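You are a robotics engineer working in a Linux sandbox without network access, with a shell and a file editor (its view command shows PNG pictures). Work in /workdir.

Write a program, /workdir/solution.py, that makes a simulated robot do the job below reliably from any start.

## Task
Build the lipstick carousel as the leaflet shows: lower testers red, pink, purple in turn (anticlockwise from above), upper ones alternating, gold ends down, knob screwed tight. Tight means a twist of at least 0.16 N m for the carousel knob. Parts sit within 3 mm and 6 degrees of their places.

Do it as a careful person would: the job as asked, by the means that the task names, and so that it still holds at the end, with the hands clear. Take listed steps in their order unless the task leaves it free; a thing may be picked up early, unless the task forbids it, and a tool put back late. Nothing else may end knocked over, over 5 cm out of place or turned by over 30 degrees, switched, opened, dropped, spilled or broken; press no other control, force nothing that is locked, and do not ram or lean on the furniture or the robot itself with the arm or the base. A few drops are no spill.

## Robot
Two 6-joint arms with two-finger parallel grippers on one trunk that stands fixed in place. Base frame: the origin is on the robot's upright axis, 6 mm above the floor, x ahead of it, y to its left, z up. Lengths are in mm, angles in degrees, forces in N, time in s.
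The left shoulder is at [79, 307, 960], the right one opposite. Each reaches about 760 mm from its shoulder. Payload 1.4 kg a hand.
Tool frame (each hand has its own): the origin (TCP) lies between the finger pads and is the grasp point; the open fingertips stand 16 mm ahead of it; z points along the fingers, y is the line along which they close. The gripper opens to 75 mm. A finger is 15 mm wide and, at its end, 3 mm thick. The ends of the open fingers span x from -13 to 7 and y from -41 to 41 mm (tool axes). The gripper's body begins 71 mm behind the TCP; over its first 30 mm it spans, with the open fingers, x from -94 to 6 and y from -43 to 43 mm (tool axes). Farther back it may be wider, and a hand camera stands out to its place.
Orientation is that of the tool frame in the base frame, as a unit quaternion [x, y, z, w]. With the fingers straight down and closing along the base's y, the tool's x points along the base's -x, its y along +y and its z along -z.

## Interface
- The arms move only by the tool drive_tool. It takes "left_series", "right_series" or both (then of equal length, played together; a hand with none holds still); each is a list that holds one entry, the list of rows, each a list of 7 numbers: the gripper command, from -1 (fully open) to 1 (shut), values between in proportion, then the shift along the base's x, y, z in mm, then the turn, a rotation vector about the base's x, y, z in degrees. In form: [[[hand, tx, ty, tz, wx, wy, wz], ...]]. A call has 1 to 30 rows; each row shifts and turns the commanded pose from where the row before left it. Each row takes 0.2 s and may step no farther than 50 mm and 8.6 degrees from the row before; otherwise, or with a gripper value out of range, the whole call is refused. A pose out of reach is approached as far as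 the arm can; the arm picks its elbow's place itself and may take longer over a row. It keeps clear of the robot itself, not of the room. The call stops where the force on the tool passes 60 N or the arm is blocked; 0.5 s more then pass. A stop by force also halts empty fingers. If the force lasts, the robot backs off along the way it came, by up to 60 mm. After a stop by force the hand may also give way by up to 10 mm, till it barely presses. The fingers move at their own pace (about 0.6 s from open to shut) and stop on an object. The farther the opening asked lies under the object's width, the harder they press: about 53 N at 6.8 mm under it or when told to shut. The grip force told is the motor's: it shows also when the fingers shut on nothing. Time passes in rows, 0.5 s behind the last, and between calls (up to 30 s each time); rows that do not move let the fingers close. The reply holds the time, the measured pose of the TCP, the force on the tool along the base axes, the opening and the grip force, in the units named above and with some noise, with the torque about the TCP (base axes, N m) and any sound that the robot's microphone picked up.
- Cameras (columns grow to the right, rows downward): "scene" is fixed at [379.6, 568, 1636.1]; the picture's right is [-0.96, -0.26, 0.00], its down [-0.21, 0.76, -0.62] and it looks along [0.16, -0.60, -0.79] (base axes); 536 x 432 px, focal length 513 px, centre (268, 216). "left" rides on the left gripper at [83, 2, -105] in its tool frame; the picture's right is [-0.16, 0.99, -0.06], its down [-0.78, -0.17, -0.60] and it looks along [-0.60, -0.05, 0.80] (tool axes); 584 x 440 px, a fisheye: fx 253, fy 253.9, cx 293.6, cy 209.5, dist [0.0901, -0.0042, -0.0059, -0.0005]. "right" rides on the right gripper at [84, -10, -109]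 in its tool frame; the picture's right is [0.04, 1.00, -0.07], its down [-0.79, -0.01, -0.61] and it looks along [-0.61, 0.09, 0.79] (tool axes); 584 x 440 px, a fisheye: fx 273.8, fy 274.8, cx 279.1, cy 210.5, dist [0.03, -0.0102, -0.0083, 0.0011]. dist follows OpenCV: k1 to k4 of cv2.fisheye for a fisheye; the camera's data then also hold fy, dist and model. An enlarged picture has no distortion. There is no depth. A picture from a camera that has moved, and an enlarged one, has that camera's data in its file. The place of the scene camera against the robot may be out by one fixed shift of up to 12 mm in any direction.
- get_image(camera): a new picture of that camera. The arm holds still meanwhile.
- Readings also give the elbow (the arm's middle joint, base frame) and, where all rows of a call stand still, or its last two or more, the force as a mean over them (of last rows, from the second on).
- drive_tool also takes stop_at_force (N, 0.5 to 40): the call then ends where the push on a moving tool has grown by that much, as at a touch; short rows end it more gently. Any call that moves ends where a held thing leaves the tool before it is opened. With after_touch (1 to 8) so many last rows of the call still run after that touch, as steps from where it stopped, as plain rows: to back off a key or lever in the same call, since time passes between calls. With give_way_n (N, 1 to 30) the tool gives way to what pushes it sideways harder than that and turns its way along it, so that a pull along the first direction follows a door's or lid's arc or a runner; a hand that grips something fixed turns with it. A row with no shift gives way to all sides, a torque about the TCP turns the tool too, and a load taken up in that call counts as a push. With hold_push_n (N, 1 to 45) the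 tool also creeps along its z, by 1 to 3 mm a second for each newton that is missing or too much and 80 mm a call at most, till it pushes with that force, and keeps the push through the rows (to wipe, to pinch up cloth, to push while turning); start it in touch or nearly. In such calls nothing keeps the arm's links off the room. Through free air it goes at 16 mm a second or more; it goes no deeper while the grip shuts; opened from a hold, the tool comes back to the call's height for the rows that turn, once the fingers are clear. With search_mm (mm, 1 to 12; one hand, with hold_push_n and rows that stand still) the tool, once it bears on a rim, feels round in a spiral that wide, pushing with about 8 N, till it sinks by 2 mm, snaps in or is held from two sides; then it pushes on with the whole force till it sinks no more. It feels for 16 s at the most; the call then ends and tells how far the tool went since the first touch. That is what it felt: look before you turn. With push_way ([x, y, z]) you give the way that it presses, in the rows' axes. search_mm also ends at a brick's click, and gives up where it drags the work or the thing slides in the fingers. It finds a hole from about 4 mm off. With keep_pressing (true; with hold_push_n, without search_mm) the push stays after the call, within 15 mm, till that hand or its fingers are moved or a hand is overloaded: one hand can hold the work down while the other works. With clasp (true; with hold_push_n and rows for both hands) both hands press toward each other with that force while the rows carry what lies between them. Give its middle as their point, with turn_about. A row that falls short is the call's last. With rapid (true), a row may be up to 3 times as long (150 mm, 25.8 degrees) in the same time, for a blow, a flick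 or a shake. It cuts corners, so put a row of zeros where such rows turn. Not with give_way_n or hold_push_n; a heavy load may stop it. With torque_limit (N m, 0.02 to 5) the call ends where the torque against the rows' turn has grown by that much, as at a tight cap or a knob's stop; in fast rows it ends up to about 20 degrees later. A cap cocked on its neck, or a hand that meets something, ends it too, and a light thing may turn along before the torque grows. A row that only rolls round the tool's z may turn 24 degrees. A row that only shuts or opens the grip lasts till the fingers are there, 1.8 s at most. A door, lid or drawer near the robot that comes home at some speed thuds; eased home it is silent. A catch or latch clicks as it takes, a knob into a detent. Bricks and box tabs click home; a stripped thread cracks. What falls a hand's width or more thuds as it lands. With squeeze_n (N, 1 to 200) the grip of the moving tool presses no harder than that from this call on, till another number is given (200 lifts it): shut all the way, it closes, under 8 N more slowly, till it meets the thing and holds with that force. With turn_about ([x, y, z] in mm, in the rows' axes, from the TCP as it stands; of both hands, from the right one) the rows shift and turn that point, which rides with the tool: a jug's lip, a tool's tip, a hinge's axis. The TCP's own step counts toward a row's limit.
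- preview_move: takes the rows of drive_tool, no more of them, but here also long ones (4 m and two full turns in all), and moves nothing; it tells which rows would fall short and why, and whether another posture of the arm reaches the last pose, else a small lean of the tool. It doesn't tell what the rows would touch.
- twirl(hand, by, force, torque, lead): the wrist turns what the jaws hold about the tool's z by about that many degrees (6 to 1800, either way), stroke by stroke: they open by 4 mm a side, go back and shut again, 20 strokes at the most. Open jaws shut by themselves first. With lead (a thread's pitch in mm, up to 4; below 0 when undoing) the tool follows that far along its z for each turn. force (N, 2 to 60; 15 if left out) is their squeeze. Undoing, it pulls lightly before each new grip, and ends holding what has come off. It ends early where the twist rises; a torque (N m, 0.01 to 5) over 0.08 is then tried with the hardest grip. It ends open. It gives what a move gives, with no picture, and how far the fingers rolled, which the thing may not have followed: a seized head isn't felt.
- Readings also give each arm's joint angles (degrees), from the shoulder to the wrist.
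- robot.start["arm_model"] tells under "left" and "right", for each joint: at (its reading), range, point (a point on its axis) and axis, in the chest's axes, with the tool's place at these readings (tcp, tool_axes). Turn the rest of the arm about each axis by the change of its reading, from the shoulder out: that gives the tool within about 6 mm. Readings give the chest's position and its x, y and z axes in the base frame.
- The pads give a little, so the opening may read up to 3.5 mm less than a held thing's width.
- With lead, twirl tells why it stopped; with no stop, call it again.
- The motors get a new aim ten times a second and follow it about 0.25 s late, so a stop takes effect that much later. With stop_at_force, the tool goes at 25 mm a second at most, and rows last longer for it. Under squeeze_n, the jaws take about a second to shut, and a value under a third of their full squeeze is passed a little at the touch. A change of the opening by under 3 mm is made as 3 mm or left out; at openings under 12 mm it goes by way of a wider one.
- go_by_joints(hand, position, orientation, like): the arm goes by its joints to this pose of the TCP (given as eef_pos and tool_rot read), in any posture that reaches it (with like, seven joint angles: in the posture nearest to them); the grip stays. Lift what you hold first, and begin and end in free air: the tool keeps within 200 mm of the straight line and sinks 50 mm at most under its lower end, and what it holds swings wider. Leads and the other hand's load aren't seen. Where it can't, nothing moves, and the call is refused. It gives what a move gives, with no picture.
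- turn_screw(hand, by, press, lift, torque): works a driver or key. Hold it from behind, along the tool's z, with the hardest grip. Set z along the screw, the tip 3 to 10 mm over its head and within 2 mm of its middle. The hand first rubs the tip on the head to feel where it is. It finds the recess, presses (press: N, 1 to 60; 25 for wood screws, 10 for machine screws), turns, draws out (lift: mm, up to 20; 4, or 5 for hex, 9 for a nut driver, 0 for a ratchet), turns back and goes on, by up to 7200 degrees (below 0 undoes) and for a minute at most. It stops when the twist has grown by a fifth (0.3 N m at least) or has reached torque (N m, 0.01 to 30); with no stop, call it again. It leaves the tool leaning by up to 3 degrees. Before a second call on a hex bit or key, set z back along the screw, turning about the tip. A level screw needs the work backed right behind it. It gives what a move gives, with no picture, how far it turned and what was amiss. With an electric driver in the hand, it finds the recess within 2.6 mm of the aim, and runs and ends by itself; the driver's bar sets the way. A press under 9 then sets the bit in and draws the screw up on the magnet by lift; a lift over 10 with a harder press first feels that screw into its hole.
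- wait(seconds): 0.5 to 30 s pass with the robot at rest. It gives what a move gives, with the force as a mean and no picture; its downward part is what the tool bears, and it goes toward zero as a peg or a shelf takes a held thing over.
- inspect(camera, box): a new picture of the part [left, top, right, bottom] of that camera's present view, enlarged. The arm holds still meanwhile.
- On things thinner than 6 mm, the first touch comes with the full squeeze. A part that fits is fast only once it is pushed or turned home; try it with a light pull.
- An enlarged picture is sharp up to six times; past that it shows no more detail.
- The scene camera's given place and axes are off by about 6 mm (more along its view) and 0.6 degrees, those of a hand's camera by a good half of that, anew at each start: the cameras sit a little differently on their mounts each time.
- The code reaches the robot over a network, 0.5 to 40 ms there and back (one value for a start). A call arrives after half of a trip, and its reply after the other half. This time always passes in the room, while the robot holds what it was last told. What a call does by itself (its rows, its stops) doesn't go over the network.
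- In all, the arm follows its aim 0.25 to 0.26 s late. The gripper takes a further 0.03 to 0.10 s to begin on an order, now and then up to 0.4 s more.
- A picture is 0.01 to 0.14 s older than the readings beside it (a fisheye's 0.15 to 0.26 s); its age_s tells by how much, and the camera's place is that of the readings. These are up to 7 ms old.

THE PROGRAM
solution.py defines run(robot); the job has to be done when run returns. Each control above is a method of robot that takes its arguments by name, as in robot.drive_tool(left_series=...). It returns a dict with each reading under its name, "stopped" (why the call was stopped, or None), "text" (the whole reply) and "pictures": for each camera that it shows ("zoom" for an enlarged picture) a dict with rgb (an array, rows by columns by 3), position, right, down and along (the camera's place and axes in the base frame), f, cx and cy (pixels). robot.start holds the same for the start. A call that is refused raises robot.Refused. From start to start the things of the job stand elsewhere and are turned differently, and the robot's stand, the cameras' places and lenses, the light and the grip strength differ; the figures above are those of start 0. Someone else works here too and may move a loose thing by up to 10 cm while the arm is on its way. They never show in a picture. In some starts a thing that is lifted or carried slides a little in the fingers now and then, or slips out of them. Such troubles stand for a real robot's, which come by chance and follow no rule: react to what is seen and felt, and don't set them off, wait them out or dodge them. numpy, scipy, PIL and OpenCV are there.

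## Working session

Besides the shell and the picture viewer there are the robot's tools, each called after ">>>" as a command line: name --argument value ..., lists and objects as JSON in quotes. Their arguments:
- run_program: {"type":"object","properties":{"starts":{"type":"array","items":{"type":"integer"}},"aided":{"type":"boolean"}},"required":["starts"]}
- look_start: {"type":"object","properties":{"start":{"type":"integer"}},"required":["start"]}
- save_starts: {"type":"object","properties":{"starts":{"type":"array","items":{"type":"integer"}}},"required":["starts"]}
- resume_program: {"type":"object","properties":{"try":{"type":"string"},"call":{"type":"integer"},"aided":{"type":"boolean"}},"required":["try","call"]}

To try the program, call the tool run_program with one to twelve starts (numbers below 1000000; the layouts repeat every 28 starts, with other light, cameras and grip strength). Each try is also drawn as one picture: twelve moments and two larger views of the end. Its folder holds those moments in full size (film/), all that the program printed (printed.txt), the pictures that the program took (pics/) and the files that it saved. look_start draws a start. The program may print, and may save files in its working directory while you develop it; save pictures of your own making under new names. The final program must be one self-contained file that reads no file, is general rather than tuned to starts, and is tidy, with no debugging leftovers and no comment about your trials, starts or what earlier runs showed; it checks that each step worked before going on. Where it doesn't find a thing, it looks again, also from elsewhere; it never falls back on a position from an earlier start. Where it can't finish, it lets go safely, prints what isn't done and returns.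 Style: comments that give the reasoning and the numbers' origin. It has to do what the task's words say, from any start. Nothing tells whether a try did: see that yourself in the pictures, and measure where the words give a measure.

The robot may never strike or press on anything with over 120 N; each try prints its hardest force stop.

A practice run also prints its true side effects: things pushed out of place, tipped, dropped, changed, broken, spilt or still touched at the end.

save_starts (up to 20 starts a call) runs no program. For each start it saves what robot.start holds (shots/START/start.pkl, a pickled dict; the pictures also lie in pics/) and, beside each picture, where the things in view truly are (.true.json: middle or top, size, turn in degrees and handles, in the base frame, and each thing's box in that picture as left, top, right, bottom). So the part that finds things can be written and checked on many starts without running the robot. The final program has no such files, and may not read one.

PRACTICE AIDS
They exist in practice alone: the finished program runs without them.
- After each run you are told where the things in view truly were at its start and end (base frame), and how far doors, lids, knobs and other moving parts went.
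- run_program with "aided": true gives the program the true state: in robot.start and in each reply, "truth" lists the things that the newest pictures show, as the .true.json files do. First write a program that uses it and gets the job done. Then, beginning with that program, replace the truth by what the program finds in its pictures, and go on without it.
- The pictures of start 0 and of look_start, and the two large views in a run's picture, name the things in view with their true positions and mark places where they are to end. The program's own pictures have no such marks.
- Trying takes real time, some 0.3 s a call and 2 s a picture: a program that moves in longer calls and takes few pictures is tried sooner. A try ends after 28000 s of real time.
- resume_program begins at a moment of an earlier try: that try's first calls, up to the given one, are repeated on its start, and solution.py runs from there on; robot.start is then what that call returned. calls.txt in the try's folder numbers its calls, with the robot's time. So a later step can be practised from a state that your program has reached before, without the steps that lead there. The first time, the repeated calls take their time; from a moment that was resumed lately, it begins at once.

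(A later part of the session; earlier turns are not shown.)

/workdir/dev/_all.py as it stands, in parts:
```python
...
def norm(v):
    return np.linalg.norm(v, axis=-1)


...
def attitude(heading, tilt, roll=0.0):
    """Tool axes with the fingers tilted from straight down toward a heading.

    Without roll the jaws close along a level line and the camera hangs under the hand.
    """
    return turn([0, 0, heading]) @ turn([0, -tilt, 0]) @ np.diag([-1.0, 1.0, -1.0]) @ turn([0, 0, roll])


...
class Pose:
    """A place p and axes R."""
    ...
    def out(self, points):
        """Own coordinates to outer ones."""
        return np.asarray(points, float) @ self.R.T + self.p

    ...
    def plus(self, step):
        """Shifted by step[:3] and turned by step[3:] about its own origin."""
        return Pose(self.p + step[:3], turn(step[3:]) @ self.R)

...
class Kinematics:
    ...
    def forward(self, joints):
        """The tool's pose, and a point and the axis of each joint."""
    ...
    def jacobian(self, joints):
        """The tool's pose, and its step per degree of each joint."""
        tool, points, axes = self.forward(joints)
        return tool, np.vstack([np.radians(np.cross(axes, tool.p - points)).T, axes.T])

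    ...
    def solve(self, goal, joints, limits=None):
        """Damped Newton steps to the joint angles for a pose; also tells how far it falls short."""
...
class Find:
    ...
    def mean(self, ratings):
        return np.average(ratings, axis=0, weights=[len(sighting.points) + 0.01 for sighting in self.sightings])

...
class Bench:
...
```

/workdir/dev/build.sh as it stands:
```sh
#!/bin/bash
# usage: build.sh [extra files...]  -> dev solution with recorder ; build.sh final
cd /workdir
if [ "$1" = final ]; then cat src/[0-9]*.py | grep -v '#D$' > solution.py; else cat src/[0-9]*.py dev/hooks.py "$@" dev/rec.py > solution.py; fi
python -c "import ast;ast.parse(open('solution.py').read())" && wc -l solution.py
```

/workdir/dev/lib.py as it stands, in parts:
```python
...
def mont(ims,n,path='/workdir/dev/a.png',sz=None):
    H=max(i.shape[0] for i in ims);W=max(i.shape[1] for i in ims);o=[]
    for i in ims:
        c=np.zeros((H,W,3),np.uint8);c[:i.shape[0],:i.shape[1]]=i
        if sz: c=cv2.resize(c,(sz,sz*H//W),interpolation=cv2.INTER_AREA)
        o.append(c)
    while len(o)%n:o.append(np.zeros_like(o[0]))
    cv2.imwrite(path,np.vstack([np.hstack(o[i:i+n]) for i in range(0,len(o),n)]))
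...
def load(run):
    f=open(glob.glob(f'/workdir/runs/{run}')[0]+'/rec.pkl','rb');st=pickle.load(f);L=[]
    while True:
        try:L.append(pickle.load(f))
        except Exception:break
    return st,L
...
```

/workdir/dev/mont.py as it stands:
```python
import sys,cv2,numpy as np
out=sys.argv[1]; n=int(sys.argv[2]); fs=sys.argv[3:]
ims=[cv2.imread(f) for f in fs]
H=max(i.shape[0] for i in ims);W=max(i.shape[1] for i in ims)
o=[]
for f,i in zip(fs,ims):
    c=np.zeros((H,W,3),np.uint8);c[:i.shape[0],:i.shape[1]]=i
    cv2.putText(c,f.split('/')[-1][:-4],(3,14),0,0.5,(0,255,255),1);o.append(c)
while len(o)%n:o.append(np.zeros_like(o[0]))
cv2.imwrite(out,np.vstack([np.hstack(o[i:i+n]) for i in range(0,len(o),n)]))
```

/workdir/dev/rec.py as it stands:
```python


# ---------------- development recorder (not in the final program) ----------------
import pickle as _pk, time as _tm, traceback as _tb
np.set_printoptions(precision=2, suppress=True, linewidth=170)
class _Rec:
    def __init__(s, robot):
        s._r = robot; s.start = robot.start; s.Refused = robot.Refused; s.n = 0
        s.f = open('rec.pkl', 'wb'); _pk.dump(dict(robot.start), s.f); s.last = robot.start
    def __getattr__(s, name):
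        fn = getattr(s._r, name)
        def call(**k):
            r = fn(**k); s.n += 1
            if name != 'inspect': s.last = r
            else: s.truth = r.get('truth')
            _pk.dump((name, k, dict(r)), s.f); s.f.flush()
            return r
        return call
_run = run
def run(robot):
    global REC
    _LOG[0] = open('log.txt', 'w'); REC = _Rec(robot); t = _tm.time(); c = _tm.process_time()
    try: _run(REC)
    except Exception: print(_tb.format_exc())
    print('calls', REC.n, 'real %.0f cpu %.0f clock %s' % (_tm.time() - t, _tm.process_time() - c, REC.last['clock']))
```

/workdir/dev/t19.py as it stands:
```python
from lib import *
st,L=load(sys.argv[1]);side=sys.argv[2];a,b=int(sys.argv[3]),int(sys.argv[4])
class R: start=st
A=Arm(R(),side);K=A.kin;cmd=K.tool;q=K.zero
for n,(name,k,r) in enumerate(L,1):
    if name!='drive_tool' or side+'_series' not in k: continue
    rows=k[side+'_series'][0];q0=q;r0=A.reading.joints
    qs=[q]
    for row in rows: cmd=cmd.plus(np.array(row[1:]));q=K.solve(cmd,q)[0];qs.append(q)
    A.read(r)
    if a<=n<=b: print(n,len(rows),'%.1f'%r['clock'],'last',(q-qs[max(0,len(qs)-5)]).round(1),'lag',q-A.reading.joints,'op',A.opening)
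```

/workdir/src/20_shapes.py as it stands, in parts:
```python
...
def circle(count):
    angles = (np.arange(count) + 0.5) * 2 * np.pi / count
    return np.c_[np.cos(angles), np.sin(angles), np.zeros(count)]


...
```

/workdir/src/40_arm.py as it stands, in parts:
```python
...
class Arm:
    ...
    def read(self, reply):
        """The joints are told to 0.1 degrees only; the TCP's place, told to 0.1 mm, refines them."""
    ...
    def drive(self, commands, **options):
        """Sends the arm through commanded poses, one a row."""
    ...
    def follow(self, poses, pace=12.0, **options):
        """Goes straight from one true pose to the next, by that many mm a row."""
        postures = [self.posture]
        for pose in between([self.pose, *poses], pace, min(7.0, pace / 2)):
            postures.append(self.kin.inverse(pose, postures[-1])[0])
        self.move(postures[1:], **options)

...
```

```bash
cd /workdir && cat > dev/lg.sh <<'E'
#!/bin/bash
# lg.sh RUN from to [exclude-regex]
awk -F: -v a=$2 -v b=$3 '$1+0>=a && $1+0<=b' /workdir/runs/$1/log.txt | grep -Ev "${4:-search|calib}" | sed -E 's/\.00([] )])/\1/g; s/([ [(-])0\./\1./g; s/  +/ /g; s/large plate/LP/g; s/small plate/SP/g; s/ tester/T/g' | cut -c1-${W:-200}
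E
chmod +x dev/lg.sh; dev/lg.sh 012_start32 48 70; dev/lg.sh 012_start28 228 236;  dev/lg.sh 012_start30 256 276 'move'
```

```text
48: finds ((ring 165 .94 .94 .51 .82))
48: meas ((ring [-1.50 .44 -.86 .17 .21 0])) (.94) [0 -0 0 -0 -0 0]
48: TRUTH ring (607 351 748) tilt 0 yaw -60 est-true [5.26 4.43 2.63] lean .28
48: grip miss [-1.41 -1.19 .53]
49: move left 1 <[607.3 359.9 762. ] h-34.7 t53.0> miss [.04 -.19 .19 .22 .03 -.01] F [.10 .50 -.60] op 50.00
50: gripped 35.60 35.83
51: move left 6 <[603.4 358.9 786.6] h-34.8 t52.2> miss [-0 -.55 .06 -.50 -0 -.10] F [-.20 .10 -.40] op 35.60
51: put ring (0 -40.59 7 0)
52: move left 25 <[ 526.2 3.9 1000.2] h-40.5 t52.3> miss [.07 -.18 -.47 -.13 -.03 -.01] F [0 -.30 .40] op 35.60
54: finds ((ring 143 .92 .96 .50 .82) (foot 54 .06 .43 .70 .18) (ring 99 -.01 .03 0 0) (foot 44 .74 .82 .70 .76))
54: meas ((ring [-.62 .17 .54 .43 .50 -0]) (foot [3.48 .23 .44 -.01 0 -0])) (.96 .86) [-1.55 -.10 -.69 -.07 .10 .12]
54: TRUTH ring (506 -5 990) tilt 1 yaw -66 est-true [24.97 4.39 -.87] lean 1.43
54: TRUTH foot (566 -11 860) tilt 0 yaw -84 est-true [-29.48 8.76 -.80] lean .01
54: line-up miss [5.38 2.38 -5.61] lean 1.43
55: move left 2 <[531.3 3.7 994.2] h-40.5 t53.0> miss [.09 -.26 .79 -1.26 -.04 .02] F [.50 -.60 .30] op 35.60
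57: finds ((ring 145 .93 .97 .50 .82) (foot 51 .29 .47 .70 .41) (ring 105 -.01 .08 0 0) (foot 45 .79 .84 .70 .79))
57: meas ((ring [-.08 .10 -.01 .01 .03 0]) (foot [.50 .11 .45 -.02 -.01 -0])) (.97 .84) [-1.29 -.28 -.71 -.07 .12 .10]
57: TRUTH ring (511 -5 985) tilt 0 yaw -66 est-true [25.11 4.14 -1.84] lean .75
57: TRUTH foot (566 -11 860) tilt 0 yaw -84 est-true [-29 8.89 -.79] lean .02
57: line-up miss [1.52 -.38 .37] lean .75
58: move left 1 <[532.1 2.3 993. ] h-40.8 t53.3> miss [.03 -.16 -.06 .10 .21 -0] F [-.10 -.10 -.30] op 35.60
60: finds ((ring 145 .92 .99 .50 .82) (foot 43 .34 .47 .70 .45) (ring 99 -.01 .08 0 0) (foot 38 .79 .87 .70 .80))
60: meas ((ring [-.08 .13 .01 .01 .01 -0]) (foot [-.65 -1.24 .55 .05 -.06 -0])) (.98 .87 .47) [-1.58 -.52 -.68 -.07 .10 .11]
60: TRUTH ring (512 -7 983) tilt 0 yaw -66 est-true [24.81 4.76 -1.02] lean .60
60: TRUTH foot (566 -11 860) tilt 0 yaw -84 est-true [-29.75 7.50 -.70] lean .09
60: line-up miss [.42 -1.48 1.64] lean .60
61: move left 1 <[532.2 .9 994.8] h-41.3 t53.8> miss [.08 -.03 -.04 .27 .19 .11] F [.90 -.20 -.10] op 35.60
63: finds ((ring 144 .91 .97 .50 .81) (foot 57 .23 .46 .70 .37) (ring 103 -.03 .11 .13 0) (foot 46 .76 .85 .70 .77))
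63: meas ((ring [-.07 .31 -.01 .07 -.02 -0]) (foot [.46 .14 .46 -.01 0 -0])) (.96 .87) [-1.17 -.35 -.71 -.08 .08 .08]
63: TRUTH ring (512 -9 985) tilt 1 yaw -67 est-true [24.88 5.55 -1.12] lean .48
63: TRUTH foot (566 -11 860) tilt 0 yaw -84 est-true [-29.17 7.77 -.79] lean .01
63: line-up miss [-.18 .17 -.35] lean .48
64: move left 4 <[531.2 1.6 984.7] h-41.3 t52.5> miss [-.02 .17 -.23 -.05 .06 -0] F [-.80 .80 1] op 35.60
66: move left 36 <[534.7 1.8 782.4] h-40.2 t61.9> miss [-.13 .26 .10 .76 -.35 -.05] F [-.70 1 .30] op 35.60
68: move left 4 <[507.3 24.8 808.1] h-40.1 t62.8> miss [-.06 .07 .25 .62 -.04 -.29] F [0 .50 -.30] op 49.70
70: finds ((ring 159 .50 .43 .04 .35) (ring 122 .03 .16 0 .06))
70: meas () () [0 0 0 0 0 0]
228: move right 4 <[ 480.2 -177.5 805.5] h8.5 t44.9> miss [.07 .05 -.38 .23 .12 .22] F [-.20 .10 -.20] op 33.40
229: finds ((redT 153 .74 .64 .69 .71))
229: meas ((redT [-.34 .17 .07 .18 -.03 .01])) (.73) [0 -0 -0 -0 0 -0]
229: TRUTH redT (486 -175 774) tilt 0 yaw -133 est-true [1.70 -.71 -.33] lean 1.90
229: grip miss [1.21 .62 1.18]
230: move right 1 <[ 481.2 -177.1 807.8] h8.5 t45.3> miss [-.13 .22 -.05 -.13 -.13 -0] F [.30 -.20 .40] op 33.40
231: finds ((redT 153 .85 .57 .73 .75))
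231: meas ((redT [1.36 .88 .51 .12 1.36 .01])) (.59) [-0 -0 -0 -0 0 -0]
231: TRUTH redT (486 -175 774) tilt 0 yaw -133 est-true [3.90 .10 .19] lean .73
231: grip miss [3.19 .64 -.61]
232: move right 2 <[ 483.7 -175.6 806.1] h8.6 t45.9> miss [-.14 -.13 .11 -.19 -.05 .01] F [1.40 .80 .90] op 33.40
233: finds ((redT 154 .83 .62 .71 .75))
233: meas ((redT [.05 .81 -1.02 .03 .96 .01])) (.64) [-0 -0 0 0 -0 -0]
233: TRUTH redT (486 -175 774) tilt 0 yaw -133 est-true [4.54 .89 -.83] lean .73
233: grip miss [1.65 .08 -.08]
234: move right 1 <[ 484.8 -175.4 804.8] h8.6 t46.1> miss [.19 -.16 .01 -.03 .07 -0] F [-.90 -.50 -.20] op 33.40
235: gripped 18.40 19.05
236: STOP right stopped in row 6 (right hand): the held thing left the tool; the commanded pose is now the measured one <[ 487.1 -176.4 831.1] h8.2 t46.8> [.10 .90 -1.70]
256: gripped 16.70 17.25
257: put purpleT (5 23.87 0 0)
260: finds ((purpleT 131 .89 .76 .92 .87) (LP 485 .84 .72 .99 .84) (purpleT 107 .89 .83 .87 .87) (LP 441 .75 .55 .90 .73))
260: meas ((purpleT [-4.18 -2.14 .93 -.60 2 0]) (LP [3.90 .29 -1.14 -.05 .05 .47])) (.62 .52 .66 .60) [1.04 -4.62 -.27 .01 .07 -.27]
260: TRUTH purpleT (452 30 838) tilt 1 yaw 138 est-true [1.23 -3.56 -.68] lean 2.27
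260: TRUTH LP (505 21 789) tilt 0 yaw 105 est-true [-.10 -3.26 -1.43] lean .07
260: line-up miss [7.76 .79 -12.31] lean 2.27
263: finds ((purpleT 166 .80 .74 .92 .82) (LP 476 .77 .70 1 .80) (purpleT 120 .84 .70 .81 .80) (LP 430 .78 .62 .94 .77))
263: meas ((purpleT [.10 -.05 -.72 .21 -.23 0]) (LP [-1.75 2.12 -.89 .08 -.11 .25])) (.77 .76 .71 .58) [-.71 -2.67 .04 -.01 .12 -.23]
263: TRUTH purpleT (459 31 823) tilt 2 yaw 138 est-true [-1.31 -1.26 -.45] lean .35
263: TRUTH LP (505 21 789) tilt 0 yaw 105 est-true [-1.90 -1.18 -1.19] lean .14
263: line-up miss [-.04 2.24 2.62] lean .35
266: finds ((purpleT 166 .76 .81 .90 .81) (LP 443 .81 .67 1 .81) (purpleT 114 .87 .75 .81 .83) (LP 408 .77 .59 .95 .76))
266: meas ((purpleT [.20 -.09 -.08 -.14 -.07 0]) (LP [.70 .07 -.49 -0 -.08 -.17])) (.71 .66 .80 .60) [-.57 -2.66 .02 -.01 .01 -.19]
266: TRUTH purpleT (457 32 824) tilt 1 yaw 138 est-true [-.87 -1.25 -.40] lean .37
266: TRUTH LP (505 21 789) tilt 0 yaw 105 est-true [-1.19 -1.08 -.78] lean .08
266: line-up miss [2.05 .76 2] lean .37
269: finds ((purpleT 161 .76 .81 .90 .81) (LP 464 .83 .70 1 .83) (purpleT 113 .90 .73 .88 .85) (LP 429 .79 .55 .94 .76))
269: meas ((purpleT [.27 -.01 -.06 0 -.40 -0]) (LP [.18 -.03 -.18 .12 -.14 .19])) (.81 .68 .84 .58) [-.19 -2.66 .16 -.05 .01 -.25]
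269: TRUTH purpleT (459 34 827) tilt 2 yaw 138 est-true [-.67 -1.19 -.86] lean .88
269: TRUTH LP (505 21 789) tilt 0 yaw 105 est-true [-1.03 -1.14 -.48] lean .18
269: line-up miss [-1.33 -.48 -.27] lean .88
272: finds ((purpleT 162 .76 .87 .88 .82) (LP 463 .85 .71 1 .84) (purpleT 113 .88 .73 .80 .83) (LP 417 .75 .61 .97 .76))
272: meas ((LP [-.17 -.23 -.44 .09 -.11 -.20]) (purpleT [-.31 -.03 .10 -.78 .10 -.01])) (.70 .76 .84 .62) [-.59 -3.07 -.09 -0 -.02 -.22]
272: TRUTH purpleT (456 32 826) tilt 1 yaw 138 est-true [-.33 -1.01 -.50] lean 1.23
272: TRUTH LP (505 21 789) tilt 0 yaw 105 est-true [-1.19 -1.36 -.74] lean .14
272: line-up miss [2.33 .60 .13] lean 1.23
275: finds ((purpleT 157 .78 .76 .91 .81) (LP 462 .82 .70 1 .83) (purpleT 114 .82 .75 .90 .82) (LP 430 .79 .57 .94 .76))
275: meas ((LP [-.15 .11 -.54 .07 -.07 .13]) (purpleT [.21 -.10 -.06 .61 -.10 0])) (.71 .78 .81 .59) [-.29 -2.62 .18 -.01 .06 -.27]
275: TRUTH purpleT (460 35 828) tilt 2 yaw 138 est-true [-.71 -1.97 -.87] lean 1.03
275: TRUTH LP (505 21 789) tilt 0 yaw 105 est-true [-1.33 -1.25 -.84] lean .10
275: line-up miss [-2.59 -.73 -1.58] lean 1.03
```

View /workdir/runs/012_start32/film.png

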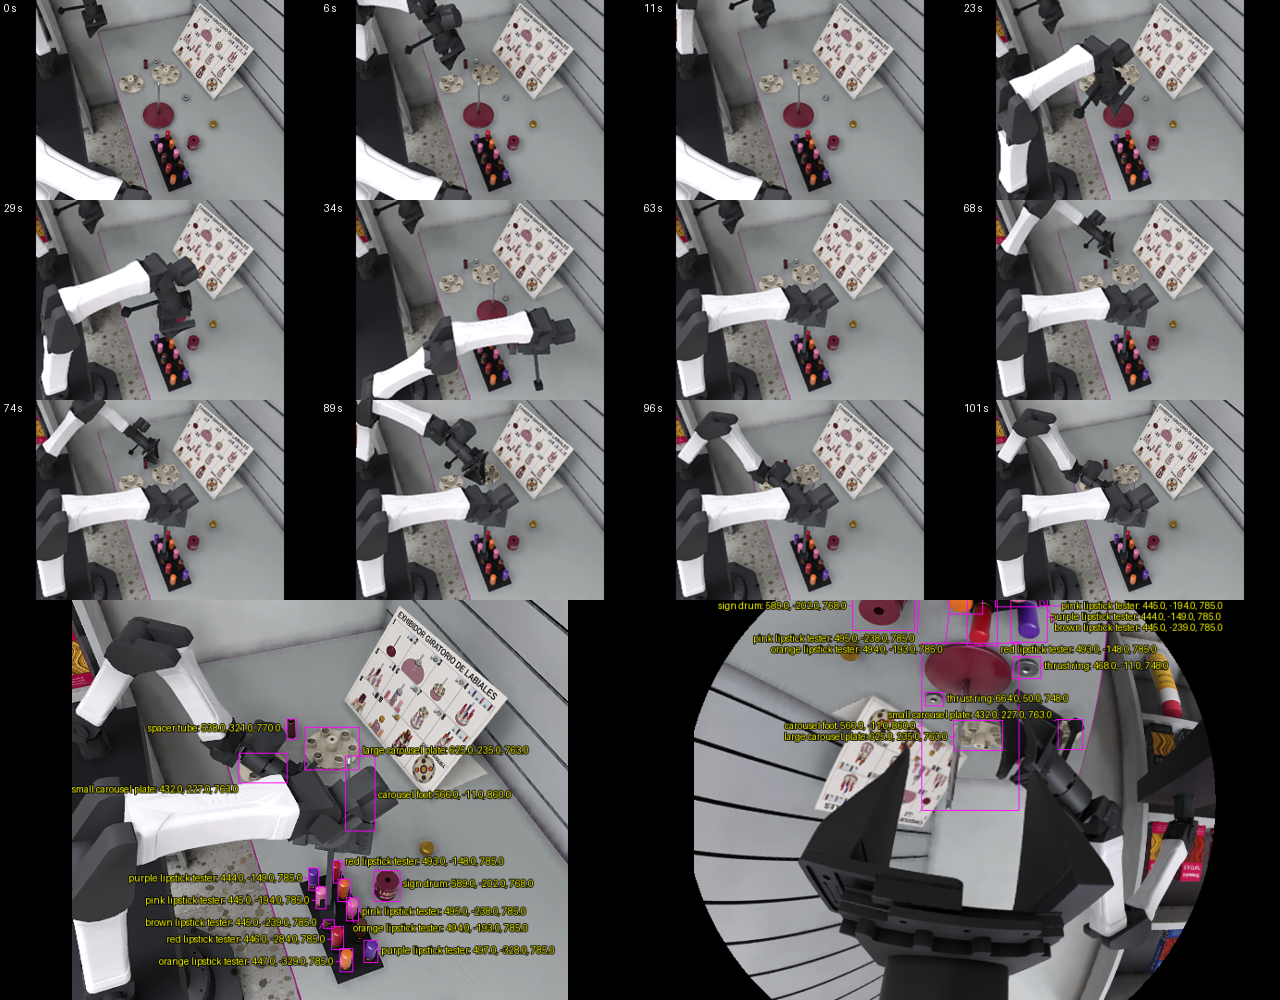

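```bash
cd /workdir/dev && cat > moves.py <<'E'
from lib import *
# things that jumped while no hand was near them
for run in sys.argv[1:]:
  for d in sorted(glob.glob('/workdir/runs/'+run)):
    if not os.path.exists(d+'/rec.pkl'): continue
    f=open(d+'/rec.pkl','rb');last=st=pickle.load(f);known=list(st.get('truth',[]));n=0;seen=[(t['name'],np.array(t['centre'])) for t in known]
    while True:
        try:name,k,r=pickle.load(f)
        except Exception:break
        n+=1
        for t in r.get('truth',[]):
            c=np.array(t['centre']);same=[p for m,p in seen if m==t['name']];dist=min([norm(p-c) for p in same],default=999)
            hands=[np.array(x[s+'_eef_pos']) for x in(last,r) if 'clock' in x for s in('left','right')]
            if dist>12 and dist<130 and min(norm(h-c) for h in hands)>75 and not 'brown' in t['name']:
                print(d[14:],n,name,r.get('clock'),t['name'],min(same,key=lambda p:norm(p-c)),'->',c,'tilt',t['tilt'],'hands',[h.round().astype(int).tolist() for h in hands])
            if dist>3: seen.append((t['name'],c))
        if r['stopped']: print(d[14:],n,r.get('clock'),r['stopped'][:70])
        if 'clock' in r:last=r
E
python moves.py '008*' '009*' '010*' '011*' '012*'; cd ../runs/012_start28;  python ../../dev/mont.py ../../dev/a.png 3 d_0227* d_0229* d_0233*; grep -E "CHECK|swing|gripped" log.txt | tr '\n' ';'
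```

```text
012_start28 187 drive_tool 233.4 pink lipstick tester [544. -88. 802.] -> [586. -41. 802.] tilt 0 hands [[451, 143, 981], [483, -22, 829], [451, 143, 981], [511, -91, 826]]
012_start28 220 drive_tool 271.5 red lipstick tester [556. -85. 802.] -> [585. -25. 802.] tilt 0 hands [[451, 143, 981], [480, -41, 828], [451, 143, 981], [529, -95, 827]]
012_start28 220 drive_tool 271.5 pink lipstick tester [586. -41. 802.] -> [549.  14. 802.] tilt 0 hands [[451, 143, 981], [480, -41, 828], [451, 143, 981], [529, -95, 827]]
012_start28 236 285.9 stopped in row 6 (right hand): the held thing left the tool; the comma
012_start30 188 drive_tool 232.1 pink lipstick tester [538. -15. 808.] -> [544.  45. 808.] tilt 0 hands [[421, 201, 991], [448, 11, 853], [421, 201, 991], [510, -28, 853]]
012_start30 216 drive_tool 265.9 red lipstick tester [546.  -4. 808.] -> [538.  52. 808.] tilt 0 hands [[421, 201, 991], [452, -3, 854], [421, 201, 991], [521, -28, 853]]
012_start30 216 drive_tool 265.9 pink lipstick tester [544.  45. 808.] -> [491.  66. 808.] tilt 0 hands [[421, 201, 991], [452, -3, 854], [421, 201, 991], [521, -28, 853]]
012_start32 24 drive_tool 25.2 carousel foot [501.  -6. 860.] -> [565. -11. 860.] tilt 0 hands [[296, 400, 1003], [400, -151, 1028], [296, 400, 1003], [402, -90, 1029]]
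38: CHECKPOINT 38.30;47:  gripped 32.40 34.25;61: CHECKPOINT 94.00;69:  gripped 28.20 28.37;92: CHECKPOINT 127.80;102:  gripped 18.60 19.05;118: CHECKPOINT 157.00;118: swing 86.86 pink tester 86.86;133:  gripped 18.60 19.05;149: CHECKPOINT 193.50;157:  gripped 18.40 19.05;182: CHECKPOINT 223.30;182: swing 90.00 purple tester 90.00;202:  gripped 18.40 19.05;215: CHECKPOINT 261.10;215: swing 90.00 pink tester 90.00;235:  gripped 18.40 19.05;
```

View /workdir/dev/a.png

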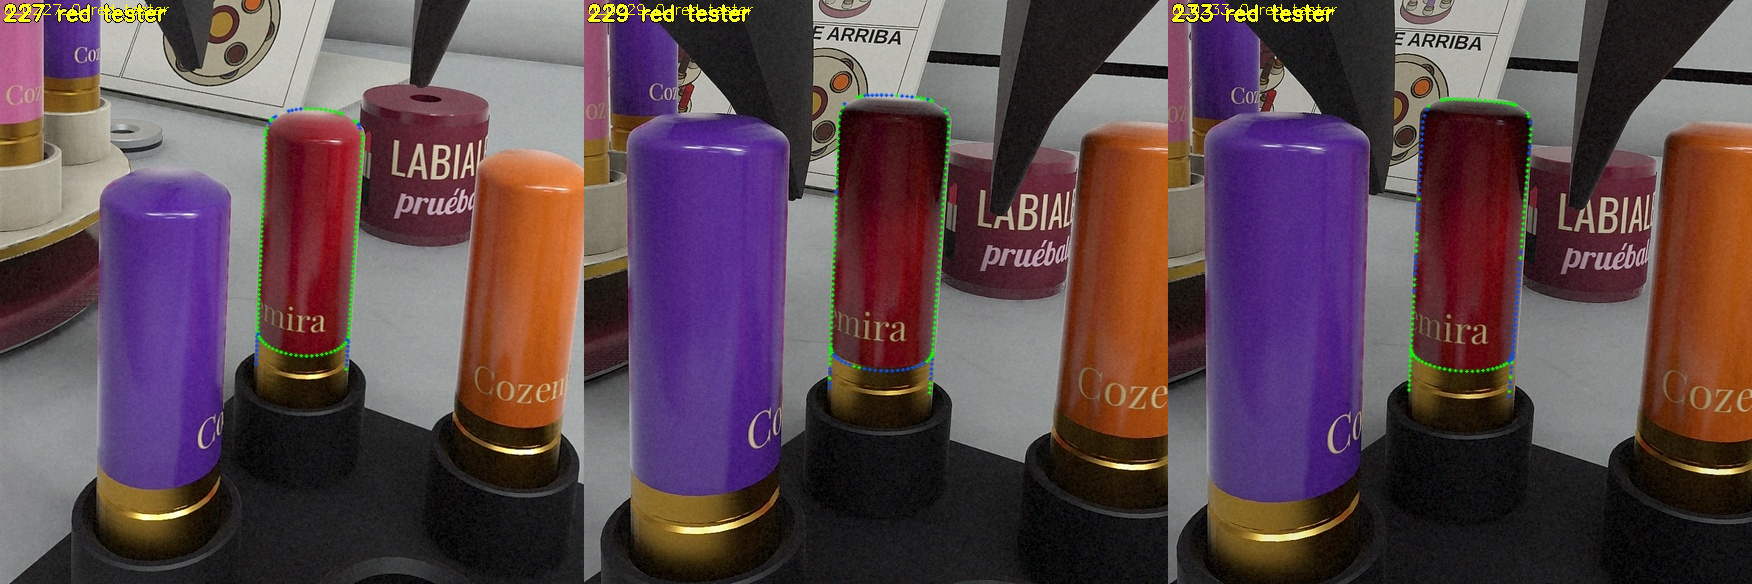

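```bash
cd /workdir/dev && python t19.py 012_start30 right 222 276 | sed -E 's/([ [-])0\./\1./g; s/  +/ /g'; python - <<'E'
from lib import *
st,L=load('012_start28')
for n in(235,236):
    r=L[n-1][2];print(r['right_opening'],r['right_grasp_force'],r['clock'],[t for t in r['truth'] if 'red' in t['name']][-1]);print(r['text'][-200:])
E
```

```text
222 21 274.4 last [ . 4.9 4. -8.8 . . ] lag [ .13 .56 -.12 -.12 .08 .14] op 31.7
224 5 276.0 last [-1.6 7.2 -4. -3.5 -1.2 -1.2] lag [-.16 .48 -.29 -.53 -.18 -.16] op 31.7
226 2 277.0 last [ .2 .3 . -.6 .7 .1] lag [-.04 .51 -.28 -.06 .18 -.03] op 31.7
228 3 278.2 last [ . .2 . 1.1 -.6 -. ] lag [-.01 .69 -.58 .76 .03 .07] op 31.7
230 1 280.0 last [. . . . . .] lag [ .08 .55 -.38 .26 .04 .07] op 16.8
231 7 281.9 last [-.1 -2.1 -1.1 3.2 -.1 -.1] lag [-.09 -.14 -.81 .34 -.05 -.08] op 16.8
232 13 285.2 last [ 2.6 1.2 -.2 -1.4 -4.1 -4.2] lag [ .09 .66 -.68 -.14 -.24 -.44] op 16.8
235 4 286.9 last [ .6 1.6 3. -5.8 1.6 -.4] lag [ .16 .6 .01 -.73 .17 -.15] op 16.8
238 2 288.1 last [-.2 .2 -.4 -.2 -.5 .1] lag [-.02 .72 -.54 .02 -.25 -.04] op 16.8
241 4 289.8 last [-. 1.1 .1 -.8 -.1 . ] lag [ .12 .98 -.47 -.13 .09 .06] op 16.8
242 5 291.3 last [-.1 1.2 .5 -1.4 .2 .2] lag [-.07 1.03 -.25 .12 .02 .14] op 16.8
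243 1 292.2 last [. . . . . .] lag [-.05 1.03 -.24 .12 .12 .14] op 30.8
244 5 293.7 last [ .2 -7.5 4.4 3.1 .1 .1] lag [ .02 -.13 -.25 .46 .1 .14] op 30.8
247 1 295.0 last [. . . . . .] lag [ .02 -.14 -.25 .47 .1 .14] op 30.8
248 7 297.0 last [-4.9 -2.8 7.1 -3.7 -.9 -. ] lag [-.02 -.2 -.09 -.09 .11 .18] op 30.8
250 5 298.6 last [ . 7.6 -3.3 -4.2 .2 .2] lag [ .02 .53 -.8 .36 .13 .16] op 30.8
252 2 299.6 last [-. .2 .3 -.9 .1 -.1] lag [-. .42 -.36 -.33 .18 .07] op 30.8
254 2 300.6 last [-. . -.1 -.3 -.2 -. ] lag [ .04 .39 -.4 .12 .04 .06] op 30.8
256 1 302.4 last [. . . . . .] lag [-.03 .39 -.4 .12 .03 .07] op 16.7
257 7 304.3 last [-.1 -2.5 -1.1 3.6 -.1 -.1] lag [-.1 -.23 -.52 .01 -.24 -.09] op 16.7
258 12 307.4 last [ -.9 11. -15.6 4.2 -.6 -.7] lag [-.15 .43 -.64 .3 -.13 -.31] op 16.7
261 4 309.0 last [ .5 1.7 2.7 -6.6 1.1 -.8] lag [-.01 .48 -.51 .17 .13 -.21] op 16.7
264 2 310.3 last [ .3 -.3 -1.3 1.7 .2 .7] lag [ .07 .19 -1.09 .6 .22 .31] op 16.7
267 2 311.6 last [-.2 -.6 .5 -1.1 -.3 -.3] lag [-.07 -.39 -.43 -.11 -.05 .11] op 16.7
270 2 312.8 last [-. -. -.1 1. . -.1] lag [-.02 -.23 -.57 -.03 -.01 -.06] op 16.7
273 2 314.1 last [-.9 .2 .5 -1.2 -1.2 .7] lag [-.29 -.05 -.19 .04 -.43 .17] op 16.7
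276 2 315.3 last [ .8 .8 -1.2 1.7 .8 -.5] lag [ .05 .57 -.72 .24 -.13 -.15] op 16.7
18.4 13.4 284.6 {'name': 'red lipstick tester', 'centre': [487.0, -175.0, 774.0], 'size': [19.0, 19.0, 71.0], 'yaw': -133.0, 'tilt': 1, 'foot_top_z': [738.0, 810.0]}
right_elbow: [202.2, -254.1, 1190.0]
right joints allow a turn about the tool's z of: [110.0, -120.0]
chest position: [0.0, -0.1, 959.9]
chest axes: [[1.0, 0.0, 0.0], [0.0, 1.0, 0.0], [0.0, 0.0, 1.0]]
9.6 0.1 285.9 {'name': 'red lipstick tester', 'centre': [486.0, -176.0, 774.0], 'size': [19.0, 19.0, 71.0], 'yaw': -139.0, 'tilt': 0, 'foot_top_z': [738.0, 810.0]}
est position: [0.0, -0.1, 959.9]
chest axes: [[1.0, 0.0, 0.0], [0.0, 1.0, 0.0], [0.0, 0.0, 1.0]]
stopped in row 6 (right hand): the held thing left the tool; the commanded pose is now the measured one
```

```bash
cd /workdir && cat > dev/e4.py <<'E'
def run(robot):
    B=Bench(robot);a=B.right;K=a.kin;d=np.random.default_rng(1);out=[]
    a.follow([Pose([540,-300,900],attitude(0,45))],30);q0=K.solve(a.command,a.reading.joints)[0];q=q0.copy()
    for n in (1,3,8):
      for i in range(36):
        g=q0+d.normal(size=6)*[.3,.6,.6,.8,.5,.5]*([1]*6 if i<18 else [0,1,0,1,1,0])
        c=[K.forward(x)[0] for x in np.linspace(q,g,n+1)[1:]];r0=a.reading.joints
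        a.drive(c+c[-1:]);out.append((n,i<18,q,g,r0,a.reading.joints));q=g
    _pkl.dump(out,open('o.pkl','wb'))
E
dev/build.sh dev/e4.py
```

```text
1832 solution.py
```

>>> run_program --starts '[28,30]' --aided true

```text
start 28: the program ran to its end; ended at 167 s after 109 calls; force stops 0; side effects: none; picture: runs/013_start28/film.png
truly, at the start (base frame, mm): carousel foot middle [533.0, -36.0, 845.0], turned -87.0 degrees; thrust ring middle [674.0, -44.0, 739.0], turned -90.0 degrees; thrust ring middle [703.0, 241.0, 739.0], turned -109.0 degrees; large carousel plate middle [478.0, 149.0, 753.0], turned -77.0 degrees; spacer tube middle [457.0, 265.0, 760.0], turned -95.0 degrees; small carousel plate middle [627.0, 168.0, 753.0], turned -82.0 degrees; sign drum middle [635.0, -180.0, 758.0], turned -122.0 degrees; red lipstick tester middle [410.0, -289.0, 774.0], turned 86.0 degrees; pink lipstick tester middle [466.0, -258.0, 774.0], turned -71.0 degrees; purple lipstick tester middle [441.0, -164.0, 774.0], turned 49.0 degrees; red lipstick tester middle [487.0, -175.0, 774.0], turned -133.0 degrees; pink lipstick tester middle [431.0, -205.0, 774.0], turned -39.0 degrees; purple lipstick tester middle [445.0, -342.0, 774.0], turned -148.0 degrees; orange lipstick tester middle [476.0, -217.0, 774.0], turned -49.0 degrees; brown lipstick tester middle [420.0, -247.0, 774.0], turned 110.0 degrees; orange lipstick tester middle [399.0, -330.0, 774.0], turned 44.0 degrees
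truly, at the end (base frame, mm): carousel foot middle [533.0, -36.0, 845.0], turned -87.0 degrees; thrust ring middle [674.0, -44.0, 739.0], turned -90.0 degrees; thrust ring middle [703.0, 241.0, 739.0], turned -109.0 degrees; large carousel plate middle [478.0, 149.0, 753.0], turned -77.0 degrees; spacer tube middle [457.0, 265.0, 760.0], turned -95.0 degrees; small carousel plate middle [627.0, 168.0, 753.0], turned -82.0 degrees; sign drum middle [635.0, -180.0, 758.0], turned -122.0 degrees; red lipstick tester middle [410.0, -289.0, 774.0], turned 86.0 degrees; pink lipstick tester middle [466.0, -258.0, 774.0], turned -71.0 degrees; purple lipstick tester middle [441.0, -164.0, 774.0], turned 49.0 degrees; red lipstick tester middle [487.0, -175.0, 774.0], turned -133.0 degrees; pink lipstick tester middle [431.0, -205.0, 774.0], turned -39.0 degrees; purple lipstick tester middle [445.0, -342.0, 774.0], turned -148.0 degrees; orange lipstick tester middle [476.0, -217.0, 774.0], turned -49.0 degrees; brown lipstick tester middle [420.0, -247.0, 774.0], turned 110.0 degrees; orange lipstick tester middle [399.0, -330.0, 774.0], turned 44.0 degrees
calls 109 real 97 cpu 0 clock 167.2

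start 30: the program ran to its end; ended at 166 s after 109 calls; force stops 0; side effects: none; picture: runs/013_start30/film.png
truly, at the start (base frame, mm): carousel foot middle [503.0, 19.0, 848.0], turned -93.0 degrees; thrust ring middle [667.0, 116.0, 751.0], turned -97.0 degrees; thrust ring middle [613.0, 353.0, 751.0], turned -111.0 degrees; large carousel plate middle [468.0, 250.0, 764.0], turned -94.0 degrees; spacer tube middle [528.0, 338.0, 770.0], turned -60.0 degrees; small carousel plate middle [620.0, 257.0, 764.0], turned -70.0 degrees; sign drum middle [636.0, -178.0, 768.0], turned -78.0 degrees; red lipstick tester middle [446.0, -219.0, 783.0], turned -154.0 degrees; pink lipstick tester middle [493.0, -186.0, 783.0], turned 86.0 degrees; purple lipstick tester middle [461.0, -103.0, 783.0], turned 140.0 degrees; red lipstick tester middle [504.0, -108.0, 783.0], turned -50.0 degrees; pink lipstick tester middle [456.0, -141.0, 783.0], turned -81.0 degrees; purple lipstick tester middle [483.0, -263.0, 783.0], turned 169.0 degrees; orange lipstick tester middle [499.0, -147.0, 783.0], turned 123.0 degrees; brown lipstick tester middle [451.0, -180.0, 783.0], turned 27.0 degrees; orange lipstick tester middle [440.0, -257.0, 783.0], turned 31.0 degrees
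truly, at the end (base frame, mm): carousel foot middle [503.0, 19.0, 848.0], turned -93.0 degrees; thrust ring middle [667.0, 116.0, 751.0], turned -97.0 degrees; thrust ring middle [613.0, 353.0, 751.0], turned -111.0 degrees; large carousel plate middle [468.0, 250.0, 764.0], turned -94.0 degrees; spacer tube middle [528.0, 338.0, 770.0], turned -60.0 degrees; small carousel plate middle [620.0, 257.0, 764.0], turned -70.0 degrees; sign drum middle [636.0, -178.0, 768.0], turned -78.0 degrees; red lipstick tester middle [446.0, -219.0, 783.0], turned -154.0 degrees; pink lipstick tester middle [493.0, -186.0, 783.0], turned 86.0 degrees; purple lipstick tester middle [461.0, -103.0, 783.0], turned 140.0 degrees; red lipstick tester middle [504.0, -108.0, 783.0], turned -50.0 degrees; pink lipstick tester middle [456.0, -141.0, 783.0], turned -81.0 degrees; purple lipstick tester middle [483.0, -263.0, 783.0], turned 169.0 degrees; orange lipstick tester middle [499.0, -147.0, 783.0], turned 123.0 degrees; brown lipstick tester middle [451.0, -180.0, 783.0], turned 27.0 degrees; orange lipstick tester middle [440.0, -257.0, 783.0], turned 31.0 degrees
calls 109 real 96 cpu 0 clock 166.0
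```

```bash
cd /workdir/dev && cat > t20.py <<'E'
from lib import *
for s in(28,30):
  O=pickle.load(open(glob.glob(f'../runs/013_start{s}/o.pkl')[0],'rb'))
  for n in(1,3,8):
   for full in(True,False):
    A=np.array([o[2:] for o in O if o[0]==n and o[1]==full])[1:];q,g,r0,r=A.transpose(1,0,2);res=[]
    for j in range(6):
        best=min((np.std(e)**2+np.mean(e)**2,F,b) for F in np.arange(0,.8,.02) for b in np.arange(-.5,.5,.02) for e in [r[:,j]-np.clip(r0[:,j],g[:,j]-b-F,g[:,j]-b+F)])
        res.append((best[0]**.5,*best[1:]))
    res=np.array(res).T;print(s,n,full,'rms',res[0],'F',res[1],'b',res[2])
E
python t20.py
```

```text
28 1 True rms [0.1  0.05 0.16 0.22 0.12 0.08] F [0.08 0.32 0.2  0.3  0.12 0.24] b [-0.08  0.   -0.02 -0.1  -0.08 -0.08]
28 1 False rms [0.04 0.07 0.13 0.25 0.17 0.06] F [0.   0.38 0.02 0.2  0.06 0.  ] b [-0.02 -0.1   0.1  -0.12 -0.06 -0.08]
28 3 True rms [0.09 0.06 0.2  0.18 0.15 0.12] F [0.14 0.4  0.26 0.26 0.06 0.18] b [-0.06 -0.04  0.16 -0.02 -0.12 -0.14]
28 3 False rms [0.05 0.12 0.2  0.26 0.13 0.06] F [0.02 0.46 0.14 0.3  0.18 0.02] b [ 0.1  -0.14  0.12  0.14  0.16 -0.02]
28 8 True rms [0.08 0.11 0.2  0.21 0.16 0.09] F [0.1  0.36 0.08 0.3  0.14 0.18] b [ 0.02  0.02  0.14 -0.22  0.04 -0.14]
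28 8 False rms [0.05 0.15 0.1  0.22 0.15 0.04] F [0.08 0.44 0.12 0.16 0.26 0.02] b [-0.18  0.08 -0.06 -0.08 -0.02 -0.22]
30 1 True rms [0.08 0.06 0.13 0.17 0.14 0.1 ] F [0.14 0.5  0.2  0.14 0.12 0.12] b [-0.04 -0.12  0.16 -0.06 -0.12  0.04]
30 1 False rms [0.08 0.04 0.1  0.21 0.17 0.05] F [0.04 0.44 0.02 0.12 0.18 0.  ] b [-0.04 -0.14  0.08 -0.04 -0.04  0.1 ]
30 3 True rms [0.07 0.08 0.15 0.2  0.15 0.09] F [0.06 0.44 0.12 0.12 0.2  0.1 ] b [-0.06 -0.08  0.1   0.02 -0.04  0.1 ]
30 3 False rms [0.08 0.06 0.06 0.23 0.12 0.07] F [0.04 0.36 0.06 0.2  0.26 0.02] b [-0.02 -0.02 -0.08  0.08 -0.14  0.1 ]
30 8 True rms [0.08 0.1  0.19 0.21 0.19 0.09] F [0.12 0.34 0.14 0.22 0.14 0.26] b [-0.08  0.06 -0.04 -0.02 -0.04 -0.08]
30 8 False rms [0.07 0.11 0.12 0.26 0.18 0.08] F [0.1  0.46 0.06 0.34 0.24 0.08] b [-0.24  0.18 -0.22 -0.16 -0.14  0.04]
```

```bash
cd /workdir/dev && cat > t21.py <<'E'
from lib import *
for s in (28,30):
  st,L=load(f'013_start{s}')
  class R: start=st
  for dec in (4,1):
    A=Arm(R(),'right');K=A.kin;cmd=K.tool;q=K.zero;E=[];F=np.array([.12,.42,.2,.22,.15,.15]);C=[]
    for name,k,r in L:
        for row in k['right_series'][0]: cmd=cmd.plus(np.round(row[1:],dec))
        q=K.solve(cmd,q)[0];r0=A.reading.joints;A.read(r);e=A.reading.joints-np.clip(r0,q-F,q+F);E.append(e);C.append(K.jacobian(q)[1]@e)
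    E=np.array(E[2:]);C=np.array(C[2:]);print(s,dec,E.std(0),C.std(0),'ac',np.array([np.corrcoef(C[1:,j],C[:-1,j])[0,1] for j in range(6)]))
    if dec==4: print(np.corrcoef(C.T)[[0,1,2],[4,3,4]], C[18:36,[0,1]].T)
E
python t21.py
```

```text
28 4 [0.09 0.12 0.18 0.24 0.18 0.09] [0.85 0.67 1.17 0.13 0.22 0.14] ac [ 0.01 -0.07 -0.19  0.02 -0.03 -0.  ]
[-0.81  0.17 -0.75] [[-0.17 -0.14  1.46  0.12 -0.2   1.5  -0.16 -0.86 -1.12 -0.26 -1.22 -0.9  -0.08  1.29 -1.42 -0.58  0.21  0.44]
 [ 0.41 -0.72  0.06 -0.59  0.2  -0.46  0.01  0.56 -0.4  -0.51  0.43 -0.72  0.15 -0.43 -0.06  1.63 -0.68 -1.28]]
28 1 [0.13 0.19 0.43 0.65 0.44 0.46] [0.89 0.79 1.49 0.36 0.41 0.47] ac [-0.04  0.16 -0.09  0.8   0.5   0.89]
30 4 [0.1  0.12 0.15 0.24 0.17 0.1 ] [0.85 0.7  1.13 0.13 0.24 0.13] ac [ 0.06 -0.03 -0.08  0.15 -0.08 -0.15]
[-0.85  0.17 -0.79] [[ 1.14 -0.55 -0.83  0.37 -1.2   0.82  1.14 -1.24 -0.13  0.29 -0.14  0.38  1.36  0.32 -0.59 -0.69  0.79  0.07]
 [ 0.14 -0.14 -0.78 -0.02  1.   -1.1   1.83 -0.96  0.72  0.61  0.04  1.11 -0.15  0.19 -1.53 -0.35  0.34 -0.85]]
30 1 [0.16 0.18 0.44 0.68 0.5  0.46] [0.93 0.72 1.53 0.39 0.44 0.48] ac [ 0.06 -0.    0.2   0.83  0.49  0.86]
```

```bash
cd /workdir/dev && cat > t22.py <<'E'
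from lib import *
ims=[]
for s in(28,30):
  O=pickle.load(open(glob.glob(f'../runs/013_start{s}/o.pkl')[0],'rb'));q,g,r0,r=np.array([o[2:] for o in O])[1:].transpose(1,0,2)
  for j in (0,1,2,3,4):
    im=np.full((300,300,3),255,np.uint8);cv2.line(im,(150,0),(150,300),(200,)*3);cv2.line(im,(0,150),(300,150),(200,)*3)
    for x,y,o in zip(g[:,j]-r0[:,j],g[:,j]-r[:,j],O[1:]): cv2.circle(im,(int(150+x*60),int(150-y*150)),2,{1:(255,0,0),3:(0,150,0),8:(0,0,255)}[o[0]],-1)
    ims.append(im)
mont(ims,5)
E
python t22.py
```

```text
(no output)
```

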